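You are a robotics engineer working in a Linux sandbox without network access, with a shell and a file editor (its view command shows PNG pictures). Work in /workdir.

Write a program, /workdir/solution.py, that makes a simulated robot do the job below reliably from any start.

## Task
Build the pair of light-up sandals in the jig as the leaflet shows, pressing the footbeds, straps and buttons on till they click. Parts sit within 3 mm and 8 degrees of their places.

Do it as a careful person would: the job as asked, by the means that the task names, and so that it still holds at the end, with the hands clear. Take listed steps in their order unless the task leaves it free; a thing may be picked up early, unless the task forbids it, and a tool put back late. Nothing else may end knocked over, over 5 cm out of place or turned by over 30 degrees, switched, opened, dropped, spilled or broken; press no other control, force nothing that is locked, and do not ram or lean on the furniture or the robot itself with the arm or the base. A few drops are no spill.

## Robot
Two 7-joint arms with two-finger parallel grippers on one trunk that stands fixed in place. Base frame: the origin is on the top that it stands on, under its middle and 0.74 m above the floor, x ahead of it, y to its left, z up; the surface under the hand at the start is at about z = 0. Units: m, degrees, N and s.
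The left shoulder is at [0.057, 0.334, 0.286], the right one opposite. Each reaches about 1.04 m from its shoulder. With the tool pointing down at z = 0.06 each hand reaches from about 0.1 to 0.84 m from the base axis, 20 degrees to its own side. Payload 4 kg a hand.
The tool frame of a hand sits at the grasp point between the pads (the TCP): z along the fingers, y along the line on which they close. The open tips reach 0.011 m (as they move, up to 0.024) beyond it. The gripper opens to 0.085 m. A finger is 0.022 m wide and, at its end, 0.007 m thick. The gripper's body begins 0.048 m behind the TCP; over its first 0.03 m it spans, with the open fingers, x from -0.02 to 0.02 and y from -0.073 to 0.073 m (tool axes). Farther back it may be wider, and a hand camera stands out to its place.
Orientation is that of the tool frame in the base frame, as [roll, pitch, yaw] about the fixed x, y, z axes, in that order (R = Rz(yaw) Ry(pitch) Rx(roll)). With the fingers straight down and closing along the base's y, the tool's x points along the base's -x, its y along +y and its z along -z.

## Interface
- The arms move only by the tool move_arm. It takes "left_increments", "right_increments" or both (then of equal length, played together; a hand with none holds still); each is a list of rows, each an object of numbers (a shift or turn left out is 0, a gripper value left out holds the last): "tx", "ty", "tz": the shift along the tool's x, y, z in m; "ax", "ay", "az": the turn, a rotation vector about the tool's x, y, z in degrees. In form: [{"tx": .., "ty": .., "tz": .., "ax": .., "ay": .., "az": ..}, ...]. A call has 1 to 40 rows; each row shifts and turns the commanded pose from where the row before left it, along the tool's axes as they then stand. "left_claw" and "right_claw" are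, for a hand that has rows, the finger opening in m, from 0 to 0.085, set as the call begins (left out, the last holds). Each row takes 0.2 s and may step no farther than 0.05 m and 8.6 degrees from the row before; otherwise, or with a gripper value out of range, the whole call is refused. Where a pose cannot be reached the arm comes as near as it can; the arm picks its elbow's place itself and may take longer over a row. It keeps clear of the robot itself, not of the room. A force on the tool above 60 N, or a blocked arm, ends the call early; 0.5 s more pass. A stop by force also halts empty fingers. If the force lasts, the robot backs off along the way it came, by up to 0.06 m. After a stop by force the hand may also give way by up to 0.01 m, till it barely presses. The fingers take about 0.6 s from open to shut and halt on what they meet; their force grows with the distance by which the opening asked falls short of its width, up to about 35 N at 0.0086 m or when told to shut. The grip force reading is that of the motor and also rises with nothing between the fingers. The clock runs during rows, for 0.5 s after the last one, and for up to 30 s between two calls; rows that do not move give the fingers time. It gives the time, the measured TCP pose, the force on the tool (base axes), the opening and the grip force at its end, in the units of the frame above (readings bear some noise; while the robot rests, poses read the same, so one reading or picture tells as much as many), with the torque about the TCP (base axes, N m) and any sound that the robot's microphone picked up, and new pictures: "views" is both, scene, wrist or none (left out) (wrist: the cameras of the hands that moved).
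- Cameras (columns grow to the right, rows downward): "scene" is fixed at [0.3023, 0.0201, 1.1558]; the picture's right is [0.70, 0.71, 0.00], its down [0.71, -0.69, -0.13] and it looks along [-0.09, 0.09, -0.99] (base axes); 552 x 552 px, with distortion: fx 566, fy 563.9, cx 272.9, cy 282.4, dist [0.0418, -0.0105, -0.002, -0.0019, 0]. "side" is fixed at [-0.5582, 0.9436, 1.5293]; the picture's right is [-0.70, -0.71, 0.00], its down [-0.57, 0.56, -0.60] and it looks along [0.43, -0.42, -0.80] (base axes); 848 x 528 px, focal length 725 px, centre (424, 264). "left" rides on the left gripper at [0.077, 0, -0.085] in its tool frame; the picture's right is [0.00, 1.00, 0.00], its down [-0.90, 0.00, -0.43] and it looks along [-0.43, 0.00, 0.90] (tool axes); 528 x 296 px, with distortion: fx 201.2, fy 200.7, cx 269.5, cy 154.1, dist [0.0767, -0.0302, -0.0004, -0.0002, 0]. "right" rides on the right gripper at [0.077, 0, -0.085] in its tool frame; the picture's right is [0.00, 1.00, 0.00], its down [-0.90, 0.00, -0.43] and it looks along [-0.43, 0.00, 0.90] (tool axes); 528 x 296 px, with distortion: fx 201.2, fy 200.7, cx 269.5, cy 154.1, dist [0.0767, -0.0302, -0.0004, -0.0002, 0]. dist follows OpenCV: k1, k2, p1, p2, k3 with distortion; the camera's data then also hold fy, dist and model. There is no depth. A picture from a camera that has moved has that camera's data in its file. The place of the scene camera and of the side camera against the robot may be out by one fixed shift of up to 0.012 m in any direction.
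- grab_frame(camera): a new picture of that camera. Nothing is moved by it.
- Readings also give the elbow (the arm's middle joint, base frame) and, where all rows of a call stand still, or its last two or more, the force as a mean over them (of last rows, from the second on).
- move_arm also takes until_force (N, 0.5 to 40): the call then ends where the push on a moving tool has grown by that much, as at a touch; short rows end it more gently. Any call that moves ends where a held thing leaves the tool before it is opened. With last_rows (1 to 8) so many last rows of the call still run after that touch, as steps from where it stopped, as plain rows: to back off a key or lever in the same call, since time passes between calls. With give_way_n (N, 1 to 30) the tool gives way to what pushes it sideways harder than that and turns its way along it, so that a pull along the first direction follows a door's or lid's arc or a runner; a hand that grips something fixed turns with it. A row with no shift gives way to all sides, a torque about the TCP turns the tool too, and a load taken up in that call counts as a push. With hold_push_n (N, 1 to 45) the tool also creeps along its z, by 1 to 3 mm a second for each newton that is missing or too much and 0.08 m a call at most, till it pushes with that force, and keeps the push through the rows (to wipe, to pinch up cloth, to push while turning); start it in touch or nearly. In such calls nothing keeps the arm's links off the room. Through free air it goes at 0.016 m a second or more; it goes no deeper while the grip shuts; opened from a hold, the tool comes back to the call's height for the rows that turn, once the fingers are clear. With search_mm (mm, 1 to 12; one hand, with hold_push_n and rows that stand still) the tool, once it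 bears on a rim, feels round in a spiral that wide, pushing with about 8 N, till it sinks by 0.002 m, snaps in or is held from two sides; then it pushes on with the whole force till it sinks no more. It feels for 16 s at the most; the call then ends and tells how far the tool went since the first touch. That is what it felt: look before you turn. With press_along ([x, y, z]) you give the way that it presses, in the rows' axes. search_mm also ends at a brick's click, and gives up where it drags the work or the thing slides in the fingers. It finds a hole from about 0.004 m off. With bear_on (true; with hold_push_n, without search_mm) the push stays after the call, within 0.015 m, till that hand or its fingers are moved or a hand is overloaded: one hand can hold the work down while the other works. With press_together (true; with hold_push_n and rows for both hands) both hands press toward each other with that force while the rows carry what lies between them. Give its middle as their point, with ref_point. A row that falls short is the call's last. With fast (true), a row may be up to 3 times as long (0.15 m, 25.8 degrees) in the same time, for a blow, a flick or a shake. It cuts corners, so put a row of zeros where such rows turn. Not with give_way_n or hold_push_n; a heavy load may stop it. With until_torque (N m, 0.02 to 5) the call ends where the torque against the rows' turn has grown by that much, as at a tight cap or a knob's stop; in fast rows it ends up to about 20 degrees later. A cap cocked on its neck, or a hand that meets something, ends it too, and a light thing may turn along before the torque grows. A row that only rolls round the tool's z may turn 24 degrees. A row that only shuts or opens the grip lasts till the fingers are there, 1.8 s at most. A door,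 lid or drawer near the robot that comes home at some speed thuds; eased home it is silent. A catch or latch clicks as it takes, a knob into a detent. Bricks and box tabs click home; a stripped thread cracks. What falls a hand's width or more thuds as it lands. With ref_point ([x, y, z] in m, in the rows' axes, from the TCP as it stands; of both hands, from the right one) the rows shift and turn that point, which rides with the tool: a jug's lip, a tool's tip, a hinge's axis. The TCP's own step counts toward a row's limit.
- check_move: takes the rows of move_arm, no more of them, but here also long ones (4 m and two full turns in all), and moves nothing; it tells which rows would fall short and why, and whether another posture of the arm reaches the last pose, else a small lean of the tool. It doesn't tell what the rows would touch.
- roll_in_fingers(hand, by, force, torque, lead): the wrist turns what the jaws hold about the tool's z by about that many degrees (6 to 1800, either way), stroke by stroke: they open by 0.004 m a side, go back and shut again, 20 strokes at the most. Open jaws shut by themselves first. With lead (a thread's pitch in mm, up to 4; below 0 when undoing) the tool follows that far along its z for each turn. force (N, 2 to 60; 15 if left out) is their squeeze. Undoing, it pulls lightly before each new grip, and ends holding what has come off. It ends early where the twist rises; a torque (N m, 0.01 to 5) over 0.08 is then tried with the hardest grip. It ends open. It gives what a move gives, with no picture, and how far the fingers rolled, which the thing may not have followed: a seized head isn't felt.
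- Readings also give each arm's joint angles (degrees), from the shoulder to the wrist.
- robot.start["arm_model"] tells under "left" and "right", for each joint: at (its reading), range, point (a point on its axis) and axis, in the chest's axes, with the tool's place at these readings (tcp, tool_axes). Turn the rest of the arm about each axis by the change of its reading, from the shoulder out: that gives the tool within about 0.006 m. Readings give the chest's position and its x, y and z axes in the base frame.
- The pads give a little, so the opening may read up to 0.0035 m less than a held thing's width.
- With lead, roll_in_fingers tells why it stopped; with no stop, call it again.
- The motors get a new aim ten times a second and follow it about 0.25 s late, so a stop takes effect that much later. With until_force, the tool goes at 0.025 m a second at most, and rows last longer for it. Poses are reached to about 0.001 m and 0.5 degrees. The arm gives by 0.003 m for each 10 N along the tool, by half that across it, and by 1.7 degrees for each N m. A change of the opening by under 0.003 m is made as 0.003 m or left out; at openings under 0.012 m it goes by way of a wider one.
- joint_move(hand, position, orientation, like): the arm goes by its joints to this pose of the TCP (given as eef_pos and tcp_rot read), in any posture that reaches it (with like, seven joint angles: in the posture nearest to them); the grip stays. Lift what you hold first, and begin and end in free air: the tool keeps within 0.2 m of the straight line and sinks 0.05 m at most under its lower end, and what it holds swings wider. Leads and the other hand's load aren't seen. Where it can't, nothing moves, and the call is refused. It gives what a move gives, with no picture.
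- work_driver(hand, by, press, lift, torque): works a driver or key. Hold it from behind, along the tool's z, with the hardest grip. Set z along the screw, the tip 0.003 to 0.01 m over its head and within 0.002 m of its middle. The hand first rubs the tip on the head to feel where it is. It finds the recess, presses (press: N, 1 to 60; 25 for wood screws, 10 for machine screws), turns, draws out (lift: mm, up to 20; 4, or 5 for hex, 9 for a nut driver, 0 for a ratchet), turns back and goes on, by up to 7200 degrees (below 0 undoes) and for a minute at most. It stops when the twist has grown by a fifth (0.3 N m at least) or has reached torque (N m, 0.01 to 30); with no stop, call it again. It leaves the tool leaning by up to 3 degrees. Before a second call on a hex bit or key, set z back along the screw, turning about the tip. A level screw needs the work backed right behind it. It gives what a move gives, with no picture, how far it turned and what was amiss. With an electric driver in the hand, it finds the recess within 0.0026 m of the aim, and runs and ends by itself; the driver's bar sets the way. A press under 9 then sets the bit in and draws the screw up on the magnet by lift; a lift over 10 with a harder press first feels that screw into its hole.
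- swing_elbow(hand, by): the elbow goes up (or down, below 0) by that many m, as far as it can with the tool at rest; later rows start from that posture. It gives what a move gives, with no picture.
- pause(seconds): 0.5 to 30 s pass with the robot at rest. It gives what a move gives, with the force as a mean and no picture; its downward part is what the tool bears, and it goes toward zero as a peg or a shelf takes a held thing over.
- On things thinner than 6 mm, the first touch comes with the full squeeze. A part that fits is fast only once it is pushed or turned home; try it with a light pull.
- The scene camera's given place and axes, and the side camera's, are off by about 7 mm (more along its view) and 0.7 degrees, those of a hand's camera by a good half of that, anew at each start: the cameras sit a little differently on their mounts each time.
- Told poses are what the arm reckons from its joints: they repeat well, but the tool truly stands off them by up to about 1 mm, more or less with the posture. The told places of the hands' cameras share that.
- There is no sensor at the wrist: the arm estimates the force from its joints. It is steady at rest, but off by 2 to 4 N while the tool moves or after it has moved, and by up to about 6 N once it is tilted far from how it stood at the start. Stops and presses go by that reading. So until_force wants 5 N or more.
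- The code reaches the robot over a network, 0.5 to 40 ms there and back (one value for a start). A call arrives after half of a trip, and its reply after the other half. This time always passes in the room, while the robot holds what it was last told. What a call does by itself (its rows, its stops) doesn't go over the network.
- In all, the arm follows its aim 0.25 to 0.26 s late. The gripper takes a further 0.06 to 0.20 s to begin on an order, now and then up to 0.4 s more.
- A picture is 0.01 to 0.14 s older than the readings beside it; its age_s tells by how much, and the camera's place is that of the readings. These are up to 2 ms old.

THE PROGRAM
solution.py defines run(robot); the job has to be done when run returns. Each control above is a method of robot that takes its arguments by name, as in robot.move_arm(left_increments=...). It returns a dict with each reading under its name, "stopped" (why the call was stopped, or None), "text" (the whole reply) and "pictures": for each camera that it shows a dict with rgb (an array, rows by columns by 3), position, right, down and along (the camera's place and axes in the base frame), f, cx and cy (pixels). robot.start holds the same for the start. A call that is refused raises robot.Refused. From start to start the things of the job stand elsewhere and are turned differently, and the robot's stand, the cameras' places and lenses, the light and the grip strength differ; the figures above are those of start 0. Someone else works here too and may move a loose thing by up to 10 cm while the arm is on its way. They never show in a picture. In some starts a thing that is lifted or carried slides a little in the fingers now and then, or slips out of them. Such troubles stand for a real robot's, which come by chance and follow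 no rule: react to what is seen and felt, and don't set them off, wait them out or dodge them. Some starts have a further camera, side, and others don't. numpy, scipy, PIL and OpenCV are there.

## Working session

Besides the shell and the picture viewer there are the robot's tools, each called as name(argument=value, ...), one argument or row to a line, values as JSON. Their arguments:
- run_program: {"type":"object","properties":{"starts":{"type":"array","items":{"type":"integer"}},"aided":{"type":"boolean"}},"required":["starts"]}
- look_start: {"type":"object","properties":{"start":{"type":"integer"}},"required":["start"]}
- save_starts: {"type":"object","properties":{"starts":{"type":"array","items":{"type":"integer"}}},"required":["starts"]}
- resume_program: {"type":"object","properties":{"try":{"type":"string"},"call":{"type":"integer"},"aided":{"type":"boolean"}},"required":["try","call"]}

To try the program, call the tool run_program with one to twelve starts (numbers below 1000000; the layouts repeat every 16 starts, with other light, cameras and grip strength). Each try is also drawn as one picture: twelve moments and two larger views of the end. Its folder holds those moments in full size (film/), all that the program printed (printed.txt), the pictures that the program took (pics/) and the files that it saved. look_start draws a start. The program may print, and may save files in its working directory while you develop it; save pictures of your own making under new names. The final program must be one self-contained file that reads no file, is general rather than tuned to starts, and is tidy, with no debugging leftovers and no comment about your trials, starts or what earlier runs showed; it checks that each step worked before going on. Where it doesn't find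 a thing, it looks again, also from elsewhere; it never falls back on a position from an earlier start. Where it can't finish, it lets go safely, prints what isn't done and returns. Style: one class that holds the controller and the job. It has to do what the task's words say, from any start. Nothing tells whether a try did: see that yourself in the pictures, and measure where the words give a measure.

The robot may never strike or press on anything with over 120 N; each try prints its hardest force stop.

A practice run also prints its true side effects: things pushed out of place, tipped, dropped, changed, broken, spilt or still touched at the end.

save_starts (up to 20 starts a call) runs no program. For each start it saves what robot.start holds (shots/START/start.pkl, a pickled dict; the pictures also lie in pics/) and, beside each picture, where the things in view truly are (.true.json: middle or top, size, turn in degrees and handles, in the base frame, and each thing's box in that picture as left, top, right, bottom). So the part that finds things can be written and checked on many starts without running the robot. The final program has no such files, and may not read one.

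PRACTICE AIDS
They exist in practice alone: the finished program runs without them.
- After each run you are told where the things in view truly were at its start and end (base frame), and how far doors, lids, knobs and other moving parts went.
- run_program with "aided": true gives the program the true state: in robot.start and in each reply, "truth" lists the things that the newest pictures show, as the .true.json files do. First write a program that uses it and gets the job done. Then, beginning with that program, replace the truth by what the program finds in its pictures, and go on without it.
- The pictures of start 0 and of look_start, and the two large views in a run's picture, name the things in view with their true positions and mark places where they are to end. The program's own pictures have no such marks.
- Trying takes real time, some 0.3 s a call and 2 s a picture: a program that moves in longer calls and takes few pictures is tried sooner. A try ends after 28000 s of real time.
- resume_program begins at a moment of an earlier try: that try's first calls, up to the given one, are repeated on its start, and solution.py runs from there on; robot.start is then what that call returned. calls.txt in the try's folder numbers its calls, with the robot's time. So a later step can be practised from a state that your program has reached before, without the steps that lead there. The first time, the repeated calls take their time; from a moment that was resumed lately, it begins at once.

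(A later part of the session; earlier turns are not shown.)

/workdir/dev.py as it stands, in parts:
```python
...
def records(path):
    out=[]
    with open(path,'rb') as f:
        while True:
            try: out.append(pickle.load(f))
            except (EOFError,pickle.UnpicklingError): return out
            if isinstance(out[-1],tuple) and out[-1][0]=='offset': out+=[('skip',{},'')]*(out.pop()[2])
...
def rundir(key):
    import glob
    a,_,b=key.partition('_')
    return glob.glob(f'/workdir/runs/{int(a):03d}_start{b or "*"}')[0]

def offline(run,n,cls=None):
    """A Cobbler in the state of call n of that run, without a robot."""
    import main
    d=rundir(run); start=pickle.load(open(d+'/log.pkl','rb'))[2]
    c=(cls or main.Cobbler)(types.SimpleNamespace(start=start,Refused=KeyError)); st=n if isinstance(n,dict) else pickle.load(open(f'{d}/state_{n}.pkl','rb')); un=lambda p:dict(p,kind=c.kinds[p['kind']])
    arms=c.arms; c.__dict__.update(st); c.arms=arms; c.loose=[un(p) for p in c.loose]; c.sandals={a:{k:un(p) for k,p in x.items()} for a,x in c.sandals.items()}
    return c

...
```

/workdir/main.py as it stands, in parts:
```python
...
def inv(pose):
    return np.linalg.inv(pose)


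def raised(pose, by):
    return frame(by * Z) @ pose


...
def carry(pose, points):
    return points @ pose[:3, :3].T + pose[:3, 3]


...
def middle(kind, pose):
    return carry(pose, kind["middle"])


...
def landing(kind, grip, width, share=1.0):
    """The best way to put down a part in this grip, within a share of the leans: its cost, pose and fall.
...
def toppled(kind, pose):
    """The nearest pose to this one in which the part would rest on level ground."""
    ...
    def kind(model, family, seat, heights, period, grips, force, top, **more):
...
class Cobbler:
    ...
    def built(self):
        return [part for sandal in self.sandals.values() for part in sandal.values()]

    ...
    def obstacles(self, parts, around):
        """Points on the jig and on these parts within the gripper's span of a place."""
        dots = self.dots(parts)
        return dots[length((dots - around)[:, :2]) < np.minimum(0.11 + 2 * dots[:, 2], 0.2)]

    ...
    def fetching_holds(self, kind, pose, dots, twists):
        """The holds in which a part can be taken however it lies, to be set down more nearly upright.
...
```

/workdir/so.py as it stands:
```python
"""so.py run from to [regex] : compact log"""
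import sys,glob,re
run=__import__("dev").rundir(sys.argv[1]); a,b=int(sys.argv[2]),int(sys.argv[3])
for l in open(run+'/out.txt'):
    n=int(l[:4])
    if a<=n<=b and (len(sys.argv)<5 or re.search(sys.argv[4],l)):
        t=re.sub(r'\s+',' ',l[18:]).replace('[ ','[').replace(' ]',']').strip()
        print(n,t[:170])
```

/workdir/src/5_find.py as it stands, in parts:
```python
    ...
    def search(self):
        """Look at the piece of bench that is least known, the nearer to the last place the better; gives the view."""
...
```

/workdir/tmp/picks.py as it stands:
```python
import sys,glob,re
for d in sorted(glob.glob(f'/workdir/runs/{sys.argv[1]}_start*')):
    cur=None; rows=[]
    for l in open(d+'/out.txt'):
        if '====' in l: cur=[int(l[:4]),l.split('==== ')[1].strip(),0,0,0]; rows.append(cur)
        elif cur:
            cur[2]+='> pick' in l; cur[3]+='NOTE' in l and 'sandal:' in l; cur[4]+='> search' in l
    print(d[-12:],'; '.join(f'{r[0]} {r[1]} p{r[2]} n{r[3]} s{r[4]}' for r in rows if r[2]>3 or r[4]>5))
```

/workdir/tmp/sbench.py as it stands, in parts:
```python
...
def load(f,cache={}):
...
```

```bash
cd /workdir && cat tmp/chain.py; ./py tmp/chain.py 29_133 500 | head -30; ./py tmp/chain.py 29_130 771 | head -30; python3 tmp/picks.py 029
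```

```text
"""chain.py RUN n : compact chain of holds in an install"""
import sys,re,dev
d=dev.rundir(sys.argv[1]); a=int(sys.argv[2]); on=False; line=''; want=None
for l in open(d+'/out.txt'):
    n=int(l[:4]); t=re.sub(r'\s+',' ',l[18:]).replace('[ ','[').replace(' ]',']').strip()
    if '====' in t:
        if on: break
        on=n==a; continue
    if not on: continue
    if 'STUDY' in t: print(line); line=f"{n} S "+re.sub(r'(\d\.\d)\d+',r'\1',t.split(']',2)[2]).replace('.]',']').replace('. ',' ')
    elif t.startswith('> pick'): want='P'
    elif t.startswith('> set_aside'): want='D'
    elif t.startswith('> place'): line+=' PLACE'; want=None
    elif t.startswith('> travel') and want: line+=f" {want}{t.split()[2][0]}{t.split('lean ')[1]}/{t.split('yaw ')[1].split()[0]}"; want=None
    elif t.startswith('grasp'): line=re.sub(r' w[\d.]+$','',line)+' '+re.search(r'w[\d.]+',t)[0]
    elif 'NOTE' in t: line+=' !'+t.split(': ')[-1][:22]
    elif 'DROP' in t: line+=' '+t
print(line)
 Pr0/68 w16.3 PLACE DROP over !it slipped out of the 
534 S  0.4 [311 82 23] up [0.4 -0.0 -0.9] yaw 48 Pl38/53 w16.7 Dl56/90
563 S  0.4 [334 211 22] up [-0.4 0.0 -0.9] yaw -89 Pl38/95 w16.7 Dl56/-135
596 S  0.4 [365 181 23] up [-0.4 0.0 -0.9] yaw -89 Pl38/96 w16.7 Dl56/90
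626 S  0.6 [286 239 10] up [0 1 0.0] yaw 75 Pl26/-15 w2.9 Dl56/90 Pl0/-0 w12.7 !the fingers didn't get
671 S  0.4 [348 178 22] up [-0.4 0.0 -0.9] yaw -19 Pr26/165 w16.7 Dr56/135
699 S  0.6 [290 225 10] up [-0 1 0.0] yaw -40 Pr38/-130 w62.3 Dr48/-0 Pr0/-90 w16.3 PLACE
 Pr0/9 w16.0 PLACE DROP lift !it slipped out of the 
802 S  0.5 [388 -326 24] up [-0.5 0 -0.8] yaw -174 Pr26/6 w16.4 Dr56/-90
832 S  0.5 [335 -239 24] up [0.5 -0 -0.8] yaw -90 Pr26/-90 w16.4 Dr56/135 !it slipped out of the 
859 S  0.7 [410 -146 10] up [0 1 0.0] yaw -94 Pr26/176 w48.1 Dr56/135 Pl0/-135 w16.0 PLACE
029_start124 209 left arch shank p6 n3 s1; 313 right arch shank p4 n2 s3; 559 left toe strap p4 n1 s2; 953 right heel strap p4 n2 s7
029_start125 201 left arch shank p7 n4 s5; 707 right toe strap p12 n3 s11; 1321 right heel strap p8 n8 s7
029_start126 869 right heel strap p4 n1 s3
029_start127 719 right instep strap p13 n2 s12
029_start128 239 left arch shank p4 n2 s2; 353 right arch shank p4 n2 s3; 911 right instep strap p1 n1 s30; 1044 left heel strap p7 n3 s2; 1423 right round button p8 n8 s0; 1616 left flower button p1 n1 s30
029_start130 209 left arch shank p5 n4 s1; 274 right arch shank p5 n2 s4; 771 right instep strap p5 n2 s3
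029_start131 281 left arch shank p9 n8 s7; 603 left left footbed p15 n8 s0; 1300 left toe strap p4 n1 s1; 1404 right toe strap p4 n1 s1; 1511 left instep strap p4 n1 s27
029_start133 500 left toe strap p9 n2 s6; 833 left instep strap p4 n1 s2; 945 right instep strap p4 n1 s1; 1147 right heel strap p4 n1 s3
```

```bash
cd /workdir && cat py; cat > tmp/h1.py <<'E'
import sys,pickle,dev,main,numpy as np
from main import *
run,n=sys.argv[1],int(sys.argv[2])
S=pickle.load(open(f'{dev.rundir(run)}/study_{n}.pkl','rb'))
c=dev.offline(run,S['st']); kind=c.kinds[S['kind']]; pose=S['pose']
pose=raised(pose,-carry(pose,kind['model']['dots'])[:,2].min(initial=0))
print(pose[2,:3], middle(kind,pose))
dots=c.obstacles(c.loose+c.built(),pose[:3,3])
for tw in([0],[16,-16,30,-30]):
    H=sorted(c.fetching_holds(kind,pose,dots,tw),key=lambda h:h['cost'])
    print(tw,len(H))
    for h in H[:25]:
        g=inv(h['tool'])@h['turn']@pose; L=landing(kind,g,h['width'])
        print('  c%.2f w%.0f'%(h['cost'],h['width']*1e3),'toolz',h['tool'][:3,2].round(2),'yz %.2f'%h['tool'][2,1],'land %.2f'%L[0],'up',L[1][2,:3].round(2),'fall %.1f'%(L[2]*1e3), 'topples to',toppled(kind,L[1])[2,:3].round(2))
E
./py tmp/h1.py 29_127 750; ./py tmp/h1.py 29_125 737
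```

```text
#!/bin/sh
PYTHONPATH=/workdir:$PYTHONPATH exec python3 "$@"
[-0.55 -0.   -0.84] [0.46 0.01 0.03]
[0] 72
  c9.88 w24 toolz [ 0.4   0.47 -0.79] yz 0.00 land 8.40 up [-0.8  0.   0.6] fall 0.0 topples to [0. 0. 1.]
  c10.42 w24 toolz [ 0.29  0.33 -0.9 ] yz 0.00 land 9.40 up [-0.9   0.    0.43] fall 0.0 topples to [-0.89  0.   -0.45]
  c10.49 w24 toolz [ 0.54  0.63 -0.56] yz -0.00 land 8.40 up [-0.8 -0.   0.6] fall 0.0 topples to [0. 0. 1.]
  c10.96 w24 toolz [ 0.48  0.55 -0.68] yz -0.00 land 9.15 up [-0.88 -0.    0.47] fall 0.0 topples to [-0.89  0.   -0.45]
  c11.01 w24 toolz [ 0.16  0.18 -0.97] yz 0.00 land 10.40 up [-0.97  0.    0.23] fall 0.0 topples to [-0.89  0.   -0.45]
  c11.38 w24 toolz [ 0.4   0.47 -0.79] yz -0.00 land 9.90 up [-0.94  0.    0.33] fall 0.0 topples to [-0.89  0.   -0.45]
  c11.76 w24 toolz [-0.  0. -1.] yz 0.00 land 11.57 up [-1.    0.   -0.01] fall 0.0 topples to [-0.89  0.   -0.45]
  c11.92 w24 toolz [ 0.29  0.33 -0.9 ] yz -0.00 land 10.90 up [-0.99  0.    0.13] fall 0.0 topples to [-0.89  0.   -0.45]
  c12.51 w24 toolz [ 0.16  0.18 -0.97] yz -0.00 land 11.90 up [-1.    0.   -0.08] fall 0.0 topples to [-0.89  0.   -0.45]
  c13.26 w24 toolz [-0.  0. -1.] yz -0.00 land 13.07 up [-0.95  0.   -0.32] fall 0.0 topples to [-0.89  0.   -0.45]
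  c13.35 w24 toolz [-0.16 -0.18 -0.97] yz 0.00 land 12.73 up [-0.97  0.   -0.26] fall 0.0 topples to [-0.89  0.   -0.45]
  c14.44 w58 toolz [-0.75  0.08 -0.66] yz 0.55 land 11.53 up [0.   1.   0.07] fall 1.1 topples to [-0.    1.    0.06]
  c14.47 w4 toolz [-0.75  0.08 -0.66] yz 0.55 land 11.17 up [0.   1.   0.07] fall 0.0 topples to [-0.    1.    0.06]
  c14.48 w4 toolz [-0.75  0.08 -0.66] yz 0.55 land 11.17 up [0.   1.   0.07] fall 0.0 topples to [-0.    1.    0.06]
  c14.48 w4 toolz [ 0.18 -0.73 -0.66] yz -0.55 land 11.17 up [ 0.   -1.    0.07] fall 0.0 topples to [ 0.   -1.    0.06]
  c14.50 w4 toolz [ 0.18 -0.73 -0.66] yz -0.55 land 11.17 up [ 0.   -1.    0.07] fall 0.0 topples to [ 0.   -1.    0.06]
  c14.56 w58 toolz [ 0.18 -0.73 -0.66] yz -0.55 land 11.53 up [ 0.   -1.    0.07] fall 1.1 topples to [ 0.   -1.    0.06]
  c14.66 w58 toolz [-0.83  0.31 -0.47] yz -0.55 land 11.26 up [0.   1.   0.07] fall 0.3 topples to [0.   1.   0.06]
  c14.74 w4 toolz [-0.65 -0.09 -0.75] yz 0.55 land 12.17 up [ 0.    0.99 -0.14] fall 0.0 topples to [-0.    1.    0.06]
  c14.74 w58 toolz [-0.65 -0.09 -0.75] yz 0.55 land 12.17 up [ 0.    0.99 -0.14] fall 0.0 topples to [-0.    1.    0.06]
  c14.74 w4 toolz [ 0.01 -0.66 -0.75] yz -0.55 land 12.17 up [ 0.   -0.99 -0.14] fall 0.0 topples to [ 0.   -1.    0.06]
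  c14.74 w58 toolz [ 0.01 -0.66 -0.75] yz -0.55 land 12.17 up [ 0.   -0.99 -0.14] fall 0.0 topples to [ 0.   -1.    0.06]
  c14.74 w4 toolz [ 0.01 -0.66 -0.75] yz -0.55 land 12.17 up [ 0.   -0.99 -0.14] fall 0.0 topples to [ 0.   -1.    0.06]
  c14.74 w4 toolz [-0.65 -0.09 -0.75] yz 0.55 land 12.17 up [ 0.    0.99 -0.14] fall 0.0 topples to [-0.    1.    0.06]
  c14.75 w24 toolz [-0.29 -0.33 -0.9 ] yz 0.00 land 13.73 up [-0.89  0.   -0.45] fall 0.0 topples to [-0.89  0.   -0.45]
[16, -16, 30, -30] 4
  c15.02 w24 toolz [ 0.43  0.73 -0.54] yz -0.28 land 8.31 up [-0.74  0.2   0.64] fall 0.0 topples to [-0.  0.  1.]
  c15.08 w24 toolz [ 0.66  0.53 -0.54] yz 0.28 land 8.31 up [-0.74 -0.2   0.64] fall 0.0 topples to [-0.  0.  1.]
  c20.71 w24 toolz [-0.43 -0.73 -0.54] yz -0.28 land 14.08 up [ 0.88 -0.2  -0.42] fall 0.2 topples to [ 0.83 -0.38 -0.4 ]
  c20.71 w24 toolz [-0.66 -0.53 -0.54] yz 0.28 land 14.08 up [ 0.88  0.2  -0.42] fall 0.2 topples to [ 0.83  0.38 -0.4 ]
[ 0.46 -0.08 -0.89] [ 0.44 -0.11  0.02]
[0] 67
  c10.54 w24 toolz [-0.45 -0.43 -0.79] yz -0.08 land 8.89 up [0.85 0.   0.52] fall 0.0 topples to [-0.  0.  1.]
  c11.12 w24 toolz [-0.34 -0.29 -0.9 ] yz -0.08 land 9.89 up [0.94 0.   0.33] fall 0.0 topples to [-0. -0.  1.]
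  c11.17 w24 toolz [-0.57 -0.61 -0.56] yz 0.08 land 8.89 up [0.85 0.   0.52] fall 0.0 topples to [-0. -0.  1.]
  c11.61 w24 toolz [-0.51 -0.52 -0.68] yz 0.08 land 9.64 up [ 0.93 -0.    0.38] fall 0.0 topples to [-0.  0.  1.]
  c11.73 w24 toolz [-0.22 -0.13 -0.97] yz -0.08 land 10.89 up [0.99 0.   0.13] fall 0.0 topples to [ 0.4   0.   -0.91]
  c12.04 w24 toolz [-0.45 -0.43 -0.79] yz 0.08 land 10.39 up [ 0.97 -0.    0.23] fall 0.0 topples to [-0. -0.  1.]
  c12.48 w24 toolz [-0.06  0.05 -1.  ] yz -0.08 land 12.06 up [ 0.99  0.   -0.12] fall 0.0 topples to [ 0.4   0.   -0.91]
  c12.62 w24 toolz [-0.34 -0.29 -0.9 ] yz 0.08 land 11.39 up [ 1.   -0.    0.02] fall 0.0 topples to [ 0.4   0.   -0.91]
  c13.23 w24 toolz [-0.22 -0.13 -0.97] yz 0.08 land 12.39 up [ 0.98  0.   -0.19] fall 0.0 topples to [ 0.4   0.   -0.91]
  c13.89 w4 toolz [ 0.7  -0.15 -0.7 ] yz 0.46 land 10.73 up [-0.   -0.99  0.16] fall 0.0 topples to [-0.   -1.    0.07]
  c13.98 w24 toolz [-0.06  0.05 -1.  ] yz 0.08 land 13.56 up [ 0.91  0.   -0.42] fall 0.0 topples to [ 0.4   0.   -0.91]
  c14.01 w4 toolz [ 0.6   0.01 -0.8 ] yz 0.46 land 11.73 up [-0.   -1.   -0.05] fall 0.0 topples to [-0.   -1.    0.07]
  c14.06 w24 toolz [ 0.1   0.24 -0.97] yz -0.08 land 13.23 up [ 0.94  0.   -0.35] fall 0.0 topples to [ 0.4   0.   -0.91]
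  c14.21 w4 toolz [-0.21  0.68 -0.7 ] yz -0.46 land 11.60 up [-0.    1.   -0.02] fall 0.0 topples to [0.   1.   0.07]
  c14.26 w4 toolz [ 0.6   0.01 -0.8 ] yz 0.46 land 11.73 up [-0.   -1.   -0.05] fall 0.0 topples to [-0.   -1.    0.07]
  c14.27 w4 toolz [-0.21  0.68 -0.7 ] yz -0.46 land 11.60 up [-0.    1.   -0.02] fall 0.0 topples to [0.   1.   0.07]
  c14.39 w72 toolz [-0.21  0.68 -0.7 ] yz -0.46 land 11.60 up [-0.    1.   -0.02] fall 0.0 topples to [0.   1.   0.07]
  c14.63 w72 toolz [ 0.6   0.01 -0.8 ] yz 0.46 land 11.73 up [-0.   -1.   -0.05] fall 0.0 topples to [-0.   -1.    0.07]
  c14.67 w4 toolz [ 0.48  0.16 -0.86] yz 0.46 land 12.73 up [-0.   -0.97 -0.26] fall 0.0 topples to [-0.   -1.    0.07]
  c14.71 w4 toolz [-0.44  0.75 -0.5 ] yz 0.46 land 11.60 up [-0.    1.   -0.02] fall 0.0 topples to [0.   1.   0.07]
  c14.74 w4 toolz [ 0.48  0.16 -0.86] yz 0.46 land 12.73 up [-0.   -0.97 -0.26] fall 0.0 topples to [-0.   -1.    0.07]
  c14.87 w4 toolz [-0.05  0.6  -0.8 ] yz -0.46 land 12.60 up [-0.    0.97 -0.23] fall 0.0 topples to [0.   1.   0.07]
  c14.89 w72 toolz [ 0.48  0.16 -0.86] yz 0.46 land 12.73 up [-0.   -0.97 -0.26] fall 0.0 topples to [-0.   -1.    0.07]
  c14.90 w4 toolz [ 0.7  -0.15 -0.7 ] yz -0.46 land 12.23 up [-0.   -0.99 -0.15] fall 0.0 topples to [-0.   -1.    0.07]
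  c14.93 w4 toolz [-0.05  0.6  -0.8 ] yz -0.46 land 12.60 up [-0.    0.97 -0.23] fall 0.0 topples to [0.   1.   0.07]
[16, -16, 30, -30] 15
  c14.12 w24 toolz [-0.68 -0.51 -0.52] yz 0.35 land 8.81 up [0.8  0.22 0.56] fall 0.0 topples to [-0. -0.  1.]
  c15.26 w24 toolz [-0.65 -0.41 -0.64] yz 0.35 land 9.56 up [0.86 0.26 0.43] fall 0.0 topples to [-0.  0.  1.]
  c15.26 w24 toolz [-0.45 -0.71 -0.55] yz -0.20 land 8.81 up [ 0.8  -0.22  0.56] fall 0.0 topples to [-0.  0.  1.]
  c17.23 w24 toolz [ 0.3   0.06 -0.95] yz 0.20 land 13.15 up [ 0.86 -0.43 -0.26] fall 0.0 topples to [ 0.4   0.   -0.91]
  c17.69 w24 toolz [ 0.42  0.22 -0.88] yz 0.20 land 14.15 up [ 0.77 -0.47 -0.44] fall 0.0 topples to [ 0.4   0.   -0.91]
  c17.93 w24 toolz [ 0.51  0.37 -0.77] yz -0.20 land 13.52 up [-0.92 -0.22 -0.33] fall 0.0 topples to [-0.4  -0.   -0.91]
  c18.73 w24 toolz [ 0.3   0.06 -0.95] yz -0.20 land 14.65 up [ 0.71 -0.48 -0.52] fall 0.0 topples to [ 0.4   0.   -0.91]
  c18.84 w24 toolz [ 0.38  0.76 -0.52] yz -0.35 land 13.52 up [-0.92  0.22 -0.33] fall 0.0 topples to [-0.4  -0.   -0.91]
  c19.19 w24 toolz [ 0.42  0.22 -0.88] yz -0.20 land 15.65 up [ 0.57 -0.5  -0.66] fall 0.0 topples to [ 0.04 -0.5  -0.87]
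  c19.31 w24 toolz [ 0.18  0.65 -0.74] yz 0.35 land 13.52 up [-0.92  0.22 -0.33] fall 0.0 topples to [-0.4  -0.   -0.91]
  c19.43 w24 toolz [ 0.51  0.37 -0.77] yz 0.20 land 15.02 up [-0.76 -0.3  -0.57] fall 0.0 topples to [-0.4  -0.   -0.91]
  c19.96 w24 toolz [ 0.29  0.71 -0.64] yz -0.35 land 14.27 up [-0.85  0.26 -0.45] fall 0.0 topples to [-0.4   0.   -0.91]
  c20.30 w24 toolz [ 0.04  0.54 -0.84] yz -0.35 land 14.15 up [ 0.77  0.47 -0.44] fall 0.0 topples to [ 0.4   0.   -0.91]
  c20.81 w24 toolz [ 0.18  0.65 -0.74] yz -0.35 land 15.02 up [-0.76  0.3  -0.57] fall 0.0 topples to [-0.4  -0.   -0.91]
  c21.80 w24 toolz [ 0.04  0.54 -0.84] yz 0.35 land 15.65 up [ 0.57  0.5  -0.66] fall 0.0 topples to [ 0.04  0.5  -0.87]
```

```bash
cd /workdir && ./py st.py 29_131 281 max=110
```

```text
arch shank
282 > pick [78.0 258.2] 59 worth -0.1
290 fit look_closely q0.80 at [76.63 259.05 -0.] 55.9
294 grasp r z27.3 w12.1 g 32.9
296 > set_aside
300 put_down r z27.2 w12.1 g 32.1 "row 11 (right hand): force; the commanded pose now lies on the row's 
301       TRUE arch shank [259 100   4] yaw -90 tilt 0
303 > pick [256.5 101.2] 90 worth 1.0
306 fit look_again q0.71 at [258.93 102.04 -0.] 90.5
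308 fit look_closely q0.79 at [257.68 101.61 -0.] 89.5
312 grasp r z28.1 w12.1 g 33.5
315 fit see_load q0.60 at [256.81 101.7 111.39] 89.6
315 > place
316 DROP over
317       TRUE arch shank [215 -27  21] yaw -90 tilt 54
319 NOTE it slipped out of the fingers
320 > search
336 STUDY [327, 330, 333, 336] [216. -20. 12.] 0.7 [215. -27. 22.] up [0.8 0.0 0.5] yaw 90
337 > press_from_above
342 > pick [214.8 -26.6] 90 worth 2.0
342 NOTE no hand can get at it
343 > search
358 STUDY [349, 352, 355, 358] [211. -23. 12.] 0.7 [215. -27. 21.] up [-0.8 -0. 0.4] yaw -91
359 > press_from_above
361 press_from_above r z51.4 w0.0 g 26.5 "row 9 (right hand): force; the commanded pose now lies on the 
365 > pick [214.7 -26.9] -90 worth 2.0
365 NOTE no hand can get at it
366 > search
381 STUDY [372, 375, 378, 381] [217. -22. 12.] 0.8 [215. -27. 22.] up [0. -0. 1.] yaw -90
382 > press_from_above
384 press_from_above l z51.2 w0.0 g 26.9 "row 9 (left hand): force; the commanded pose now lies on the r
388 > pick [215.2 -26.9] -90 worth 2.0
388 NOTE no hand can get at it
389 > search
403 STUDY [394, 397, 400, 403] [217. -29. 12.] 0.8 [215. -26. 22.] up [0. -0. 1.] yaw 90
404 > press_from_above
406 press_from_above l z51.1 w0.0 g 26.4 "row 9 (left hand): force; the commanded pose now lies on the r
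410 > pick [215.1 -26.4] 90 worth 2.0
410 NOTE no hand can get at it
411 > search
425 STUDY [416, 419, 422, 425] [214. -21. 12.] 0.7 [214. -27. 21.] up [0.8 -0.0 0.4] yaw 90
426 > press_from_above
428 press_from_above r z51.4 w0.0 g 25.1 "row 9 (right hand): force; the commanded pose now lies on the 
432 > pick [214.5 -27.1] 90 worth 2.0
432 NOTE no hand can get at it
433 > search
447 STUDY [438, 441, 444, 447] [218. -24. 12.] 0.8 [216. -26. 20.] up [0. 0. 1.] yaw -88
448 > press_from_above
450 press_from_above r z51.1 w0.0 g 26.3 "row 9 (right hand): force; the commanded pose now lies on the 
454 > pick [215.7 -25.6] -88 worth 2.0
454 NOTE no hand can get at it
455 > search
469 STUDY [460, 463, 466, 469] [218. -28. 12.] 0.6 [216. -26. 20.] up [-1. 0. 0.0] yaw -87
470 > press_from_above
475 > pick [215.7 -25.7] -90 worth 2.0
475 NOTE no hand can get at it
```

```bash
cd /workdir && python3 so.py 27_111 378 396; python3 so.py 29_125 236 256; ./py st.py 29_125 201 max=40
```

```text
378 rise r z133.5 err [-0.5 -0.25 0.03] F [-0.5, -0.9, -1.6] w0.0 g 34.2
378 > install ==== right arch shank
379 let_go r z133.5 err [-0.5 -0.25 0.03] F [-0.5, -0.9, -1.6] w14.7 g 0.1
379 > pick [116.62 -194.26] 104 worth -0.02
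379 > travel left [116.62 -194.26 138.2] yaw 14 lean 0
379 > travel right [445.2 -330.1 660.] yaw -0 lean 50
384 hover l z138.2 err [0.38 0.36 0.] F [0.4, -1.8, 0.5] w18.9 g 0.1
386 pick l z48.5 err [0.48 -0.08 -0.3] F [-0.8, -1.7, -0.2] w18.9 g 0.1
387 fit look_closely q0.93 d [-0.03 0.74 -0.] [-0. -0. 0.48] at [116.2 -193.69 -0.] 102.0
388 pick l z48.7 err [0.1 0.19 -0.1] F [-0.2, -1.1, -0.8] w18.9 g 0.0
389 pick l z28.5 err [0.3 -0.21 0.3] F [-0.1, -0.5, -0.8] w18.9 g 0.1
390 grasp l z32.2 err [0.6 -1.61 4.] F [0.4, -0.8, 5.6] w0.0 g 32.8
391 grasp l z32.2 err [0.6 -1.61 4.] F [0.4, -0.6, 5.5] w0.0 g 33.0
391 NOTE arch shank for the right sandal: the fingers didn't get hold of it
392 let_go l z32.6 err [0.6 -1.51 4.4] F [0.2, -1.0, 0.7] w18.1 g 0.1
393 rise l z130.0 err [0.1 0.09 0.36] F [0.7, -0.1, -1.3] w18.1 g 0.0
393 > search
394 vantage l z129.8 err [0.1 0.09 0.16] F [0.7, -0.1, -1.2] w84.8 g 0.0
395 vantage r z659.9 err [0.5 -0.1 -0.1] F [0.2, -1.4, 0.8] w84.8 g 0.0
395 > travel left [123.89 -189.82 195.74] yaw 0 lean 0
236 hover r z138.0 err [0. 0.04 -0.2] F [-0.2, -1.9, 2.7] w17.6 g 0.0
238 pick r z48.8 err [-0.19 -0.27 0.] F [-0.3, -0.8, 1.9] w17.6 g 0.0
239 fit look_closely q0.00 d [0. -0. 0.] [-0. 0. -0.] at [377.39 166.17 -0.] -88.2
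240 rise r z134.6 err [0.01 0.23 0.38] F [0.0, 0.2, 2.4] w17.6 g 0.0
241 fit look_again q0.00 d [0. -0. 0.] [-0. 0. -0.] at [377.39 166.17 -0.] -88.2
241 NOTE arch shank for the left sandal: it isn't where it was
242 let_go r z134.2 err [-0.09 0.23 -0.02] F [0.1, 0.3, 2.2] w17.6 g 0.1
242 > pick [393.92 109.98] 109 worth 0.18
242 > travel right [393.92 109.98 138.2] yaw -161 lean 0
244 hover r z138.2 err [0.08 -0.08 0.] F [1.8, -0.6, 3.0] w17.6 g 0.1
246 pick r z48.8 err [-0.02 -0.18 0.] F [-0.8, -1.5, 3.9] w17.6 g 0.1
247 fit look_closely q0.85 d [0.26 -0.77 -0.] [0. -0. -0.8] at [394.16 110.58 -0.] 108.3
248 pick r z48.8 err [0.34 -0.78 0.] F [-0.8, -0.3, 4.2] w17.6 g 0.0
249 pick r z27.7 err [-0.06 -0.38 -0.5] F [0.0, -0.7, 2.5] w17.6 g 0.1
250 grasp r z32.0 err [0. 0. 0.] F [0.7, -1.4, 2.6] w0.0 g 26.1 {'stopped': 'stopped in row 1 (right hand): the force on the tool passed its limit at 60 N (the readings are f
251 grasp r z32.0 err [0.1 0.2 0.] F [0.7, -1.5, 2.7] w0.0 g 26.2 {'stops so far': '1, the hardest at 60 N'}
251 NOTE arch shank for the left sandal: the fingers didn't get hold of it
252 let_go r z32.2 err [0.2 0.2 0.2] F [1.1, -1.0, 2.6] w17.9 g 0.0 {'stops so far': '1, the hardest at 60 N'}
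253 rise r z133.9 err [-0.23 -0.8 -0.31] F [0.1, 0.3, 0.5] w17.9 g 0.1 {'stops so far': '1, the hardest at 60 N'}
253 > search
254 vantage r z133.9 err [-0.23 -1. -0.31] F [0.1, 0.1, 0.5] w85.1 g 0.1 {'stops so far': '1, the hardest at 60 N'}
254 > travel right [395.37 122.15 195.43] yaw -90 lean 0
256 > travel right [381.73 97.27 117.41] yaw -120 lean 25
arch shank
202 > pick [340.6 452.2] 116 worth -0.0
207 fit look_closely q0.90 at [338.96 449.24 -0.] 112.6
211 grasp l z27.9 w12.0 g 32.6
214 fit see_load q0.73 at [338.34 448.53 112.38] 112.7
214 > place
215 DROP way
216 drop l z138.9 w15.7 g 0.0 {'heard': 'thud'}
216       TRUE arch shank [377 166   4] yaw 91 tilt 180
218 NOTE it slipped out of the fingers
219 > search
233 STUDY [224, 227, 230, 233] [379. 167. 12.] 0.8 [377. 167. 3.] up [-0. 0. 1.] yaw -89
233 > pick [376.8 166.6] -89 worth 1.0
238       TRUE arch shank [393 110   4] yaw 109 tilt 180
239 fit look_closely q0.00 at [377.39 166.17 -0.] -88.2
241 fit look_again q0.00 at [377.39 166.17 -0.] -88.2
241 NOTE it isn't where it was
242 > pick [393.9 109.9] 109 worth 0.1
247 fit look_closely q0.85 at [394.16 110.58 -0.] 108.3
251 grasp r z32.0 w0.0 g 26.2 {'stops so far': '1, the hardest at 60 N'}
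251 NOTE the fingers didn't get hold of it
252       TRUE arch shank [392 116   4] yaw 109 tilt 180
253 > search
267 STUDY [258, 261, 264, 267] [392. 115. 12.] 0.7 [392. 116. 3.] up [-0.5 0. 0.8] yaw 110
267 > pick [393.4 112.3] -160 worth 2.0
273 grasp r z24.5 w37.5 g 31.3 {'stops so far': '1, the hardest at 60 N'}
275 > set_aside
280 put_down r z21.5 w37.5 g 30.5 "row 11 (right hand): force; the commanded pose now lies on the row's 
281       TRUE arch shank [368 180   6] yaw -1 tilt 126
283 > search
298 STUDY [289, 292, 295, 298] [370. 181. 12.] 0.8 [368. 181. 3.] up [0. -0. 1.] yaw -0
298 > pick [367.9 180.6] -0 worth 1.0
304 fit look_closely q0.85 at [367.07 178.46 -0.] -0.5
308 grasp l z28.4 w8.7 g 32.8 {'stops so far': '1, the hardest at 60 N'}
308 NOTE the fingers didn't get hold of it
309       TRUE arch shank [367 180   6] yaw -90 tilt 90
310 > search
324 STUDY [315, 318, 321, 324] [368. 177. 12.] 0.8 [367. 181. 6.] up [-1. -0. 0.] yaw 111
324 > pick [371.6 180.7] 90 worth 2.0
331 grasp l z24.7 w37.5 g 32.4 {'stops so far': '1, the hardest at 60 N'}
333 > set_aside
```

```bash
cd /workdir && cat > tmp/pushes.py <<'E'
import sys,re,glob,numpy as np
rows=[]
for d in sorted(glob.glob('/workdir/runs/02[0-9]_*')):
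    try: L=open(d+'/out.txt').read().splitlines()
    except: continue
    name=None; seq=[]; pre=None; infa=False
    for l in L:
        if '====' in l: name=l.split('==== ')[1].split(' ',1)[1].replace('left ','').replace('right ','')
        m=re.search(r'(\w+) [lr] z([\d.]+) err \[(.*?)\] F \[(.*?)\] w([\d.]+) g ([\d.]+)(.*)',l)
        if '> press_from_above' in l: infa=True
        if '> place' in l: infa=False
        if not m: continue
        who=m[1]; z=float(m[2]); lag=float(m[3].split()[2]); F=float(m[4].split(',')[2]); rest=m[7]
        if who=='push': seq.append((z,lag,F,'snap' in rest or 'click' in rest,'left the tool' in rest))
        else:
            if seq and pre and re.search('strap|button|footbed',name or ''):
                k=[i for i,s in enumerate(seq) if s[3]]
                i=k[0] if k else len(seq)-2
                b=seq[i-1] if k and i else (pre if k else seq[i])
                rows.append((d[14:],int(l[:4]),name,infa,bool(k),b[1],b[2]-pre[2],seq[i][1],seq[i][2]-pre[2],pre[1],any(s[4] for s in seq)))
            seq=[]; pre=(z,lag,F)
import collections
G=collections.defaultdict(list)
for r in rows: G[r[2],r[3],r[4]].append(r)
for k,v in sorted(G.items()):
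    a=np.array([r[5:10] for r in v],float)
    print(k,len(v),'lag before',np.percentile(a[:,0],[0,50,90,100]).round(1),'dF before',np.percentile(a[:,1],[0,50,90,100]).round(1),'lag at',np.percentile(a[:,2],[0,50,90,100]).round(1),'dF at',np.percentile(a[:,3],[0,50,90,100]).round(1))
for r in rows:
    if not r[4] or r[3]: print(r[:5],np.round(r[5:10],1),r[10])
E
python3 tmp/pushes.py
```

```text
('flower button', False, True) 61 lag before [0.3 2.3 2.7 3.4] dF before [0.  3.2 4.8 5.9] lag at [0.8 3.2 3.8 4.5] dF at [2.4 6.4 8.4 9.1]
('footbed', False, False) 25 lag before [10.1 11.3 11.5 11.7] dF before [16.5 21.7 25.3 29.2] lag at [10.1 11.3 11.5 11.7] dF at [16.5 21.7 25.3 29.2]
('footbed', False, True) 68 lag before [ 4.8  6.6  8.6 10.2] dF before [11.1 15.5 18.2 20.3] lag at [ 5.9  7.9  9.4 11. ] dF at [12.1 18.  21.1 24.5]
('footbed', True, False) 25 lag before [15.6 15.8 16.1 16.8] dF before [29.1 35.2 38.7 44.1] lag at [15.6 15.8 16.1 16.8] dF at [29.1 35.2 38.7 44.1]
('footbed', True, True) 7 lag before [ 5.6 11.6 13.4 13.5] dF before [14.1 18.  20.  21.7] lag at [ 6.9 12.7 14.8 14.9] dF at [17.3 19.7 23.9 25.5]
('heel strap', False, False) 5 lag before [10.5 10.8 11.2 11.2] dF before [15.9 16.4 17.2 17.3] lag at [10.5 10.8 11.2 11.2] dF at [15.9 16.4 17.2 17.3]
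('heel strap', False, True) 68 lag before [ 3.8  6.7  9.6 10.4] dF before [ 8.8 15.8 17.4 20.4] lag at [ 4.8  7.7 11.1 11.6] dF at [11.  19.  21.4 24.1]
('heel strap', True, False) 2 lag before [ 6.7 11.9 16.  17. ] dF before [ 7.6 15.4 21.6 23.2] lag at [ 6.7 11.9 16.  17. ] dF at [ 7.6 15.4 21.6 23.2]
('heel strap', True, True) 3 lag before [ 7.2 10.8 11.3 11.5] dF before [ 8.6 14.6 14.7 14.7] lag at [ 9.5 12.3 12.4 12.5] dF at [11.6 18.1 19.  19.2]
('instep strap', False, False) 3 lag before [10.5 10.5 11.3 11.5] dF before [15.8 17.5 19.3 19.7] lag at [10.5 10.5 11.3 11.5] dF at [15.8 17.5 19.3 19.7]
('instep strap', False, True) 70 lag before [ 3.7  7.   8.6 10.5] dF before [10.5 16.4 19.  20.3] lag at [ 0.6  8.   9.6 11.4] dF at [ 0.8 19.4 21.9 25.3]
('instep strap', True, True) 3 lag before [ 8.9 11.1 12.3 12.6] dF before [11.8 14.7 15.3 15.4] lag at [10.4 12.6 13.4 13.6] dF at [16.6 17.5 18.6 18.9]
('round button', False, True) 67 lag before [0.4 2.1 2.8 3.8] dF before [0.  2.7 4.  6.3] lag at [1.5 3.2 3.9 4.9] dF at [0.3 4.7 7.8 9.3]
('toe strap', False, False) 12 lag before [10.4 10.6 10.9 11. ] dF before [14.2 18.6 21.  21.4] lag at [10.4 10.6 10.9 11. ] dF at [14.2 18.6 21.  21.4]
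('toe strap', False, True) 63 lag before [ 5.8  8.4  8.8 10.4] dF before [11.8 18.  20.  22.4] lag at [ 6.6  9.1  9.9 11.5] dF at [15.1 20.5 22.7 25.7]
('toe strap', True, False) 1 lag before [16.9 16.9 16.9 16.9] dF before [38.8 38.8 38.8 38.8] lag at [16.9 16.9 16.9 16.9] dF at [38.8 38.8 38.8 38.8]
('toe strap', True, True) 14 lag before [ 5.7 10.6 12.1 12.9] dF before [11.3 17.6 18.7 19.3] lag at [ 6.9 12.1 13.7 14.5] dF at [14.2 20.8 22.7 23.2]
('020_start35', 547, 'toe strap', False, False) [10.7 18.3 10.7 18.3 -0.1] False
('020_start35', 557, 'toe strap', True, True) [10.3 11.3 12.  14.2  3.3] False
('020_start41', 555, 'footbed', False, False) [11.7 17.4 11.7 17.4  0.2] False
('020_start41', 566, 'footbed', True, True) [11.6 16.1 12.7 17.8  2. ] False
('020_start41', 732, 'toe strap', False, False) [10.5 17.5 10.5 17.5  0.4] False
('020_start41', 744, 'toe strap', True, True) [10.6 15.4 12.2 19.9  0. ] False
('020_start41', 796, 'toe strap', False, False) [10.9 16.3 10.9 16.3  0.4] False
('020_start41', 809, 'toe strap', True, True) [12.6 18.  14.2 21.2  0. ] False
('020_start41', 997, 'heel strap', False, False) [10.8 17.1 10.8 17.1 -0.5] False
('020_start41', 1008, 'heel strap', True, True) [11.5 14.6 12.5 19.2  2. ] True
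('020_start42', 583, 'footbed', False, False) [11.3 25.6 11.3 25.6  1.9] False
('020_start42', 597, 'footbed', True, False) [15.8 44.1 15.8 44.1  0. ] False
('020_start42', 661, 'footbed', False, False) [11.1 24.4 11.1 24.4  1.8] False
('020_start42', 675, 'footbed', True, False) [16.  43.9 16.  43.9  0. ] False
('020_start45', 523, 'toe strap', False, False) [10.7 20.2 10.7 20.2 -0. ] False
('020_start45', 534, 'toe strap', True, True) [ 8.9 16.6 10.2 20.1  0. ] False
('020_start45', 713, 'toe strap', False, False) [10.6 19.8 10.6 19.8  0.6] False
('020_start45', 725, 'toe strap', True, True) [10.7 18.7 12.4 21.5  0. ] False
('020_start55', 540, 'toe strap', False, False) [10.6 21.4 10.6 21.4  0.4] False
('020_start55', 551, 'toe strap', True, True) [ 8.9 17.8 10.1 23.2  0. ] False
('025_start47', 593, 'footbed', False, False) [11.4 17.9 11.4 17.9  0.5] False
('025_start47', 605, 'footbed', True, True) [11.6 18.8 12.7 20.5  0. ] False
('025_start51', 666, 'footbed', False, False) [11.4 22.3 11.4 22.3  1.3] False
('025_start51', 680, 'footbed', True, False) [15.8 34.8 15.8 34.8  0. ] False
('025_start51', 735, 'footbed', False, False) [11.4 20.9 11.4 20.9  1.6] False
('025_start51', 749, 'footbed', True, False) [15.6 36.  15.6 36.   0. ] False
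('025_start51', 805, 'footbed', False, False) [11.2 21.7 11.2 21.7  1.4] False
('025_start51', 819, 'footbed', True, False) [15.6 38.1 15.6 38.1  0. ] False
('025_start51', 874, 'footbed', False, False) [11.1 23.8 11.1 23.8  1.2] False
('025_start51', 888, 'footbed', True, False) [15.8 39.  15.8 39.   0. ] False
('025_start51', 943, 'footbed', False, False) [11.2 22.3 11.2 22.3  1.5] False
('025_start51', 957, 'footbed', True, False) [15.7 38.2 15.7 38.2  0. ] False
('025_start51', 1030, 'footbed', False, False) [10.8 24.8 10.8 24.8  1.5] False
('025_start51', 1044, 'footbed', True, False) [16.1 37.6 16.1 37.6  0. ] False
('025_start51', 1118, 'footbed', False, False) [11.2 23.1 11.2 23.1  1.4] False
('025_start51', 1132, 'footbed', True, False) [16.2 37.6 16.2 37.6  0. ] False
('025_start51', 1331, 'toe strap', False, False) [10.6 18.4 10.6 18.4 -0.2] False
('025_start51', 1343, 'toe strap', True, True) [10.6 18.  11.9 22.8  0. ] False
('025_start53', 838, 'toe strap', False, False) [10.5 18.8 10.5 18.8 -0.4] False
('025_start53', 850, 'toe strap', True, True) [10.8 17.5 12.5 20.4  0. ] False
('025_start58', 800, 'footbed', False, False) [10.1 17.8 10.1 17.8 -0.4] False
('025_start58', 814, 'footbed', True, False) [16.8 29.1 16.8 29.1  0.7] False
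('025_start58', 1114, 'toe strap', False, False) [10.4 18.4 10.4 18.4  0.2] False
('025_start58', 1126, 'toe strap', True, True) [10.6 19.3 12.2 22.3  0. ] False
('025_start58', 1311, 'instep strap', False, False) [11.5 17.5 11.5 17.5  1. ] False
('025_start58', 1323, 'instep strap', True, True) [11.1 15.4 12.6 18.9  0. ] False
('025_start58', 1539, 'heel strap', False, False) [10.7 15.9 10.7 15.9  0.3] False
('025_start58', 1550, 'heel strap', True, True) [10.8 14.7 12.3 18.1  2.3] False
('025_start61', 1135, 'toe strap', False, False) [11.  18.8 11.  18.8  0.1] False
('025_start61', 1147, 'toe strap', True, True) [10.7 18.2 12.3 22.3  0. ] False
('027_start103', 424, 'footbed', False, False) [10.9 29.2 10.9 29.2  0.2] False
('027_start103', 433, 'footbed', True, True) [ 5.6 14.1  6.9 17.3  0. ] False
('027_start105', 651, 'footbed', False, False) [11.3 19.6 11.3 19.6  0.2] False
('027_start105', 663, 'footbed', True, True) [13.4 17.3 14.6 22.8  1.8] False
('027_start105', 753, 'toe strap', False, False) [10.4 14.2 10.4 14.2 -0.2] False
('027_start105', 766, 'toe strap', True, True) [12.9 18.7 14.5 18.3  0. ] False
('027_start105', 875, 'instep strap', False, False) [10.5 15.8 10.5 15.8  0.6] False
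('027_start105', 886, 'instep strap', True, True) [12.6 11.8 13.6 16.6  3.3] False
('027_start107', 1088, 'instep strap', False, False) [10.5 19.7 10.5 19.7 -0. ] False
('027_start107', 1099, 'instep strap', True, True) [ 8.9 14.7 10.4 17.5  0. ] False
('027_start109', 670, 'toe strap', False, False) [10.5 21.1 10.5 21.1 -0.4] False
('027_start109', 681, 'toe strap', True, True) [ 9.  16.7 10.4 20.1  0. ] False
('027_start111', 789, 'footbed', False, False) [11.2 16.5 11.2 16.5  0.7] False
('027_start111', 801, 'footbed', True, True) [13.5 18.  14.7 19.7  2. ] False
('027_start96', 422, 'footbed', False, False) [11.6 18.4 11.6 18.4  0.1] False
('027_start96', 435, 'footbed', True, True) [13.4 21.7 14.9 25.5  0. ] False
('029_start127', 570, 'toe strap', True, True) [ 5.7 13.9  6.9 17.6  0. ] False
('029_start128', 622, 'footbed', False, False) [11.3 16.7 11.3 16.7 -0.2] False
('029_start128', 634, 'footbed', True, True) [11.5 18.  12.5 19.2  0. ] False
('029_start128', 786, 'toe strap', True, False) [16.9 38.8 16.9 38.8  0. ] False
('029_start128', 1142, 'heel strap', False, False) [10.5 16.4 10.5 16.4 -0.4] False
('029_start128', 1158, 'heel strap', True, False) [6.7 7.6 6.7 7.6 1.5] True
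('029_start128', 1224, 'heel strap', False, False) [11.2 17.3 11.2 17.3  0.1] False
('029_start128', 1238, 'heel strap', True, False) [17.  23.2 17.  23.2  1.8] True
('029_start128', 1304, 'heel strap', False, False) [11.  16.2 11.  16.2  0. ] False
('029_start128', 1313, 'heel strap', True, True) [ 7.2  8.6  9.5 11.6  1.7] False
('029_start130', 712, 'toe strap', True, True) [ 8.9 17.4 10.1 22.   0. ] False
('029_start131', 636, 'footbed', False, False) [11.4 20.3 11.4 20.3  1.9] False
('029_start131', 650, 'footbed', True, False) [15.9 36.5 15.9 36.5  0. ] False
('029_start131', 669, 'footbed', True, False) [15.8 35.8 15.8 35.8  0. ] False
('029_start131', 714, 'footbed', False, False) [11.3 20.  11.3 20.   1.9] False
('029_start131', 728, 'footbed', True, False) [16.  33.7 16.  33.7  0. ] False
('029_start131', 746, 'footbed', True, False) [15.9 35.7 15.9 35.7  0. ] False
('029_start131', 791, 'footbed', False, False) [11.4 24.1 11.4 24.1  1.8] False
('029_start131', 805, 'footbed', True, False) [15.7 35.1 15.7 35.1  0. ] False
('029_start131', 823, 'footbed', True, False) [15.8 34.1 15.8 34.1  0. ] False
('029_start131', 892, 'footbed', False, False) [11.6 23.6 11.6 23.6  1.7] False
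('029_start131', 906, 'footbed', True, False) [15.9 35.1 15.9 35.1  0. ] False
('029_start131', 924, 'footbed', True, False) [15.9 34.8 15.9 34.8  0. ] False
('029_start131', 987, 'footbed', False, False) [11.4 21.7 11.4 21.7  1.8] False
('029_start131', 1001, 'footbed', True, False) [15.6 34.4 15.6 34.4  0. ] False
('029_start131', 1019, 'footbed', True, False) [15.6 32.9 15.6 32.9  0. ] False
('029_start131', 1064, 'footbed', False, False) [11.2 20.  11.2 20.   1.6] False
('029_start131', 1078, 'footbed', True, False) [15.9 33.2 15.9 33.2  0. ] False
('029_start131', 1096, 'footbed', True, False) [15.7 34.8 15.7 34.8  0. ] False
('029_start131', 1159, 'footbed', False, False) [11.3 25.9 11.3 25.9  1.7] False
('029_start131', 1173, 'footbed', True, False) [15.8 33.8 15.8 33.8  0. ] False
('029_start131', 1191, 'footbed', True, False) [15.7 35.5 15.7 35.5  0. ] False
('029_start131', 1254, 'footbed', False, False) [11.  22.8 11.  22.8  1.8] False
('029_start131', 1268, 'footbed', True, False) [15.7 35.2 15.7 35.2  0. ] False
```

```bash
cd /workdir && python3 so.py 29_128 1128 1160 | cut -c1-170; echo; python3 so.py 29_128 1222 1240 | cut -c1-170; ./py - <<'E'
import dev
L=dev.records(dev.rundir('29_128')+'/log.pkl')
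for i in range(1145,1160):
    if not isinstance(L[i][2],str) and L[i][2].get('stopped'): print(i,L[i][2]['stopped'])
E
```

```text
1128 sink r z76.0 err [0.47 0.22 -0.29] F [0.0, 1.5, 0.5] w56.0 g 30.2
1129 sink r z74.9 err [0.31 -0.14 0.09] F [-0.7, 0.5, 0.4] w56.0 g 29.8
1130 sink r z73.1 err [0.26 -0.25 -0.23] F [-1.1, 0.5, 0.8] w56.0 g 30.3
1131 sink r z72.3 err [0.08 0.23 0.46] F [-1.2, 0.3, 1.5] w56.0 g 29.7
1132 sink r z69.6 err [-0.02 -0.12 -0.75] F [-1.1, 0.7, 0.8] w56.0 g 29.9
1133 sink r z69.4 err [0.02 -0.34 0.53] F [-2.5, 1.0, 1.8] w56.0 g 29.8
1134 sink r z67.0 err [-0.28 0.19 -0.38] F [-2.5, -0.5, 1.7] w56.0 g 29.7
1135 push r z66.2 err [-0.28 0.19 0.82] F [-2.4, -0.6, 4.1] w56.0 g 29.9
1136 push r z66.1 err [-0.38 0.29 2.72] F [-2.0, -1.9, 6.9] w56.0 g 30.2
1137 push r z66.0 err [-0.28 0.39 4.62] F [-2.7, -2.6, 9.9] w56.0 g 29.6
1138 push r z65.9 err [-0.18 0.49 6.52] F [-3.2, -4.2, 13.2] w56.0 g 30.4
1139 push r z65.8 err [-0.18 0.69 8.42] F [-3.5, -4.6, 15.1] w56.0 g 30.0
1140 push r z65.9 err [-0.48 0.79 10.52] F [-3.8, -5.7, 18.1] w56.0 g 30.1
1141 push r z66.4 err [-0.28 0.79 1.] F [-1.9, -0.5, 3.8] w56.0 g 29.4
1142 let_go r z65.2 err [-0.38 0.89 -0.2] F [-0.5, 0.0, 1.3] w63.2 g 0.1
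1143 rise r z128.1 err [0.12 -0.13 -0.05] F [-0.9, 0.7, 1.8] w63.2 g 0.1
1143 > press_from_above
1144 press_from_above r z123.3 err [-0.08 0.42 -0.22] F [0.1, 0.3, 1.4] w45.2 g 0.1
1145 press_from_above r z89.0 err [0.42 0.12 1.48] F [-0.2, -0.8, 5.7] w45.5 g 1.0
1146 push r z88.9 err [0.42 0.32 3.38] F [-0.6, -1.8, 9.1] w45.5 g 1.0
1147 push r z88.8 err [0.62 0.12 5.28] F [0.1, -4.2, 12.2] w45.2 g 4.9
1148 push r z88.0 err [0. 0. 0.] F [-1.1, 1.1, 6.0] w46.1 g 4.3 {'stopped': 'stopped in row 1 (right hand): the held thing left the tool; the commanded pose is now the me
1149 push r z87.8 err [-0.2 -0.1 1.8] F [-0.9, 1.1, 6.8] w46.1 g 3.6
1150 push r z87.5 err [-0.6 0.2 3.5] F [-1.1, 0.3, 10.2] w46.1 g 3.7
1151 push r z87.3 err [-0.8 0.4 5.3] F [-1.5, 0.0, 11.8] w46.1 g 3.8
1152 push r z88.2 err [0. 0. 0.] F [-0.5, 0.9, 4.3] w45.2 g 1.2 {'stopped': 'stopped in row 1 (right hand): the held thing left the tool; the commanded pose is now the me
1153 push r z87.8 err [-0.2 0.5 1.6] F [-0.3, 1.1, 5.2] w45.2 g 1.7
1154 push r z87.3 err [0. 0.3 3.1] F [-0.9, 1.1, 7.8] w45.2 g 1.7
1155 push r z87.1 err [0.2 1.1 4.9] F [-0.2, -0.1, 10.1] w45.5 g 2.1
1156 push r z86.9 err [0.4 1.3 6.7] F [-0.9, -0.3, 13.3] w45.5 g 2.6
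1157 push r z87.6 err [0.1 0.3 1.2] F [-0.6, -0.1, 5.9] w45.2 g 0.7
1158 rise r z129.3 err [0.16 -0.74 -0.88] F [0.9, -0.5, 1.2] w44.8 g 0.1
1158 NOTE heel strap for the left sandal: it doesn't sit in its seat
1159 let_go r z129.2 err [0.06 -0.74 -0.98] F [0.9, -0.4, 1.4] w62.8 g 0.1
1159 > travel right [262.43 223.3 131.53] yaw 180 lean 15

1222 push r z65.6 err [0.6 0.33 11.24] F [-0.7, -4.1, 19.2] w56.0 g 30.2
1223 push r z66.5 err [0.5 0.23 1.4] F [0.4, 1.2, 3.9] w56.0 g 30.1
1224 let_go r z65.9 err [0.1 -0.47 0.8] F [0.6, 0.8, 1.5] w63.2 g 0.1
1225 rise r z128.1 err [-0.09 -0.29 1.13] F [0.3, 0.5, 1.6] w63.2 g 0.1
1225 > press_from_above
1226 press_from_above r z124.7 err [-0.16 -0.37 1.15] F [-0.3, 1.3, 0.4] w45.2 g 0.1
1227 press_from_above r z89.4 err [-0.46 -0.27 1.85] F [0.2, -0.4, 3.2] w45.5 g 0.6
1228 push r z89.2 err [-0.26 0.13 3.65] F [0.1, -1.3, 6.8] w45.5 g 0.9
1229 push r z89.0 err [-0.16 0.63 5.45] F [0.3, -0.9, 9.9] w45.5 g 0.7
1230 push r z88.9 err [-0.06 0.83 7.35] F [0.2, -1.9, 12.5] w46.1 g 1.5
1231 push r z85.3 err [0.64 0.13 5.75] F [1.3, -1.5, 13.1] w54.7 g 5.0
1232 push r z87.1 err [0.34 1.83 9.55] F [-0.8, 0.4, 15.2] w46.8 g 8.4
1233 push r z87.0 err [0.24 1.93 11.45] F [-0.6, -0.9, 18.3] w46.8 g 9.2
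1234 push r z86.9 err [0.24 2.13 13.35] F [-0.4, -1.4, 19.9] w46.8 g 8.5
1235 push r z86.7 err [0.24 2.33 15.15] F [-0.6, -1.9, 23.2] w46.8 g 8.5
1236 push r z86.6 err [0.24 2.63 17.05] F [-1.0, -3.1, 26.4] w46.8 g 8.2
1237 push r z89.2 err [0. 0. 0.] F [0.7, 1.7, 2.1] w43.9 g 0.3 {'stopped': 'stopped in row 5 (right hand): the held thing left the tool; the commanded pose is now the mea
1238 rise r z131.7 err [-0.32 -0.22 -0.13] F [-0.4, 1.0, -0.2] w43.9 g 0.1
1238 NOTE heel strap for the left sandal: it doesn't sit in its seat
1239 let_go r z131.6 err [-0.22 -0.32 -0.23] F [-0.5, 1.2, -0.1] w62.8 g 0.0
1239 > travel right [262.43 223.3 131.53] yaw 180 lean 15
1148 stopped in row 1 (right hand): the held thing left the tool; the commanded pose is now the measured one
1152 stopped in row 1 (right hand): the held thing left the tool; the commanded pose is now the measured one
```

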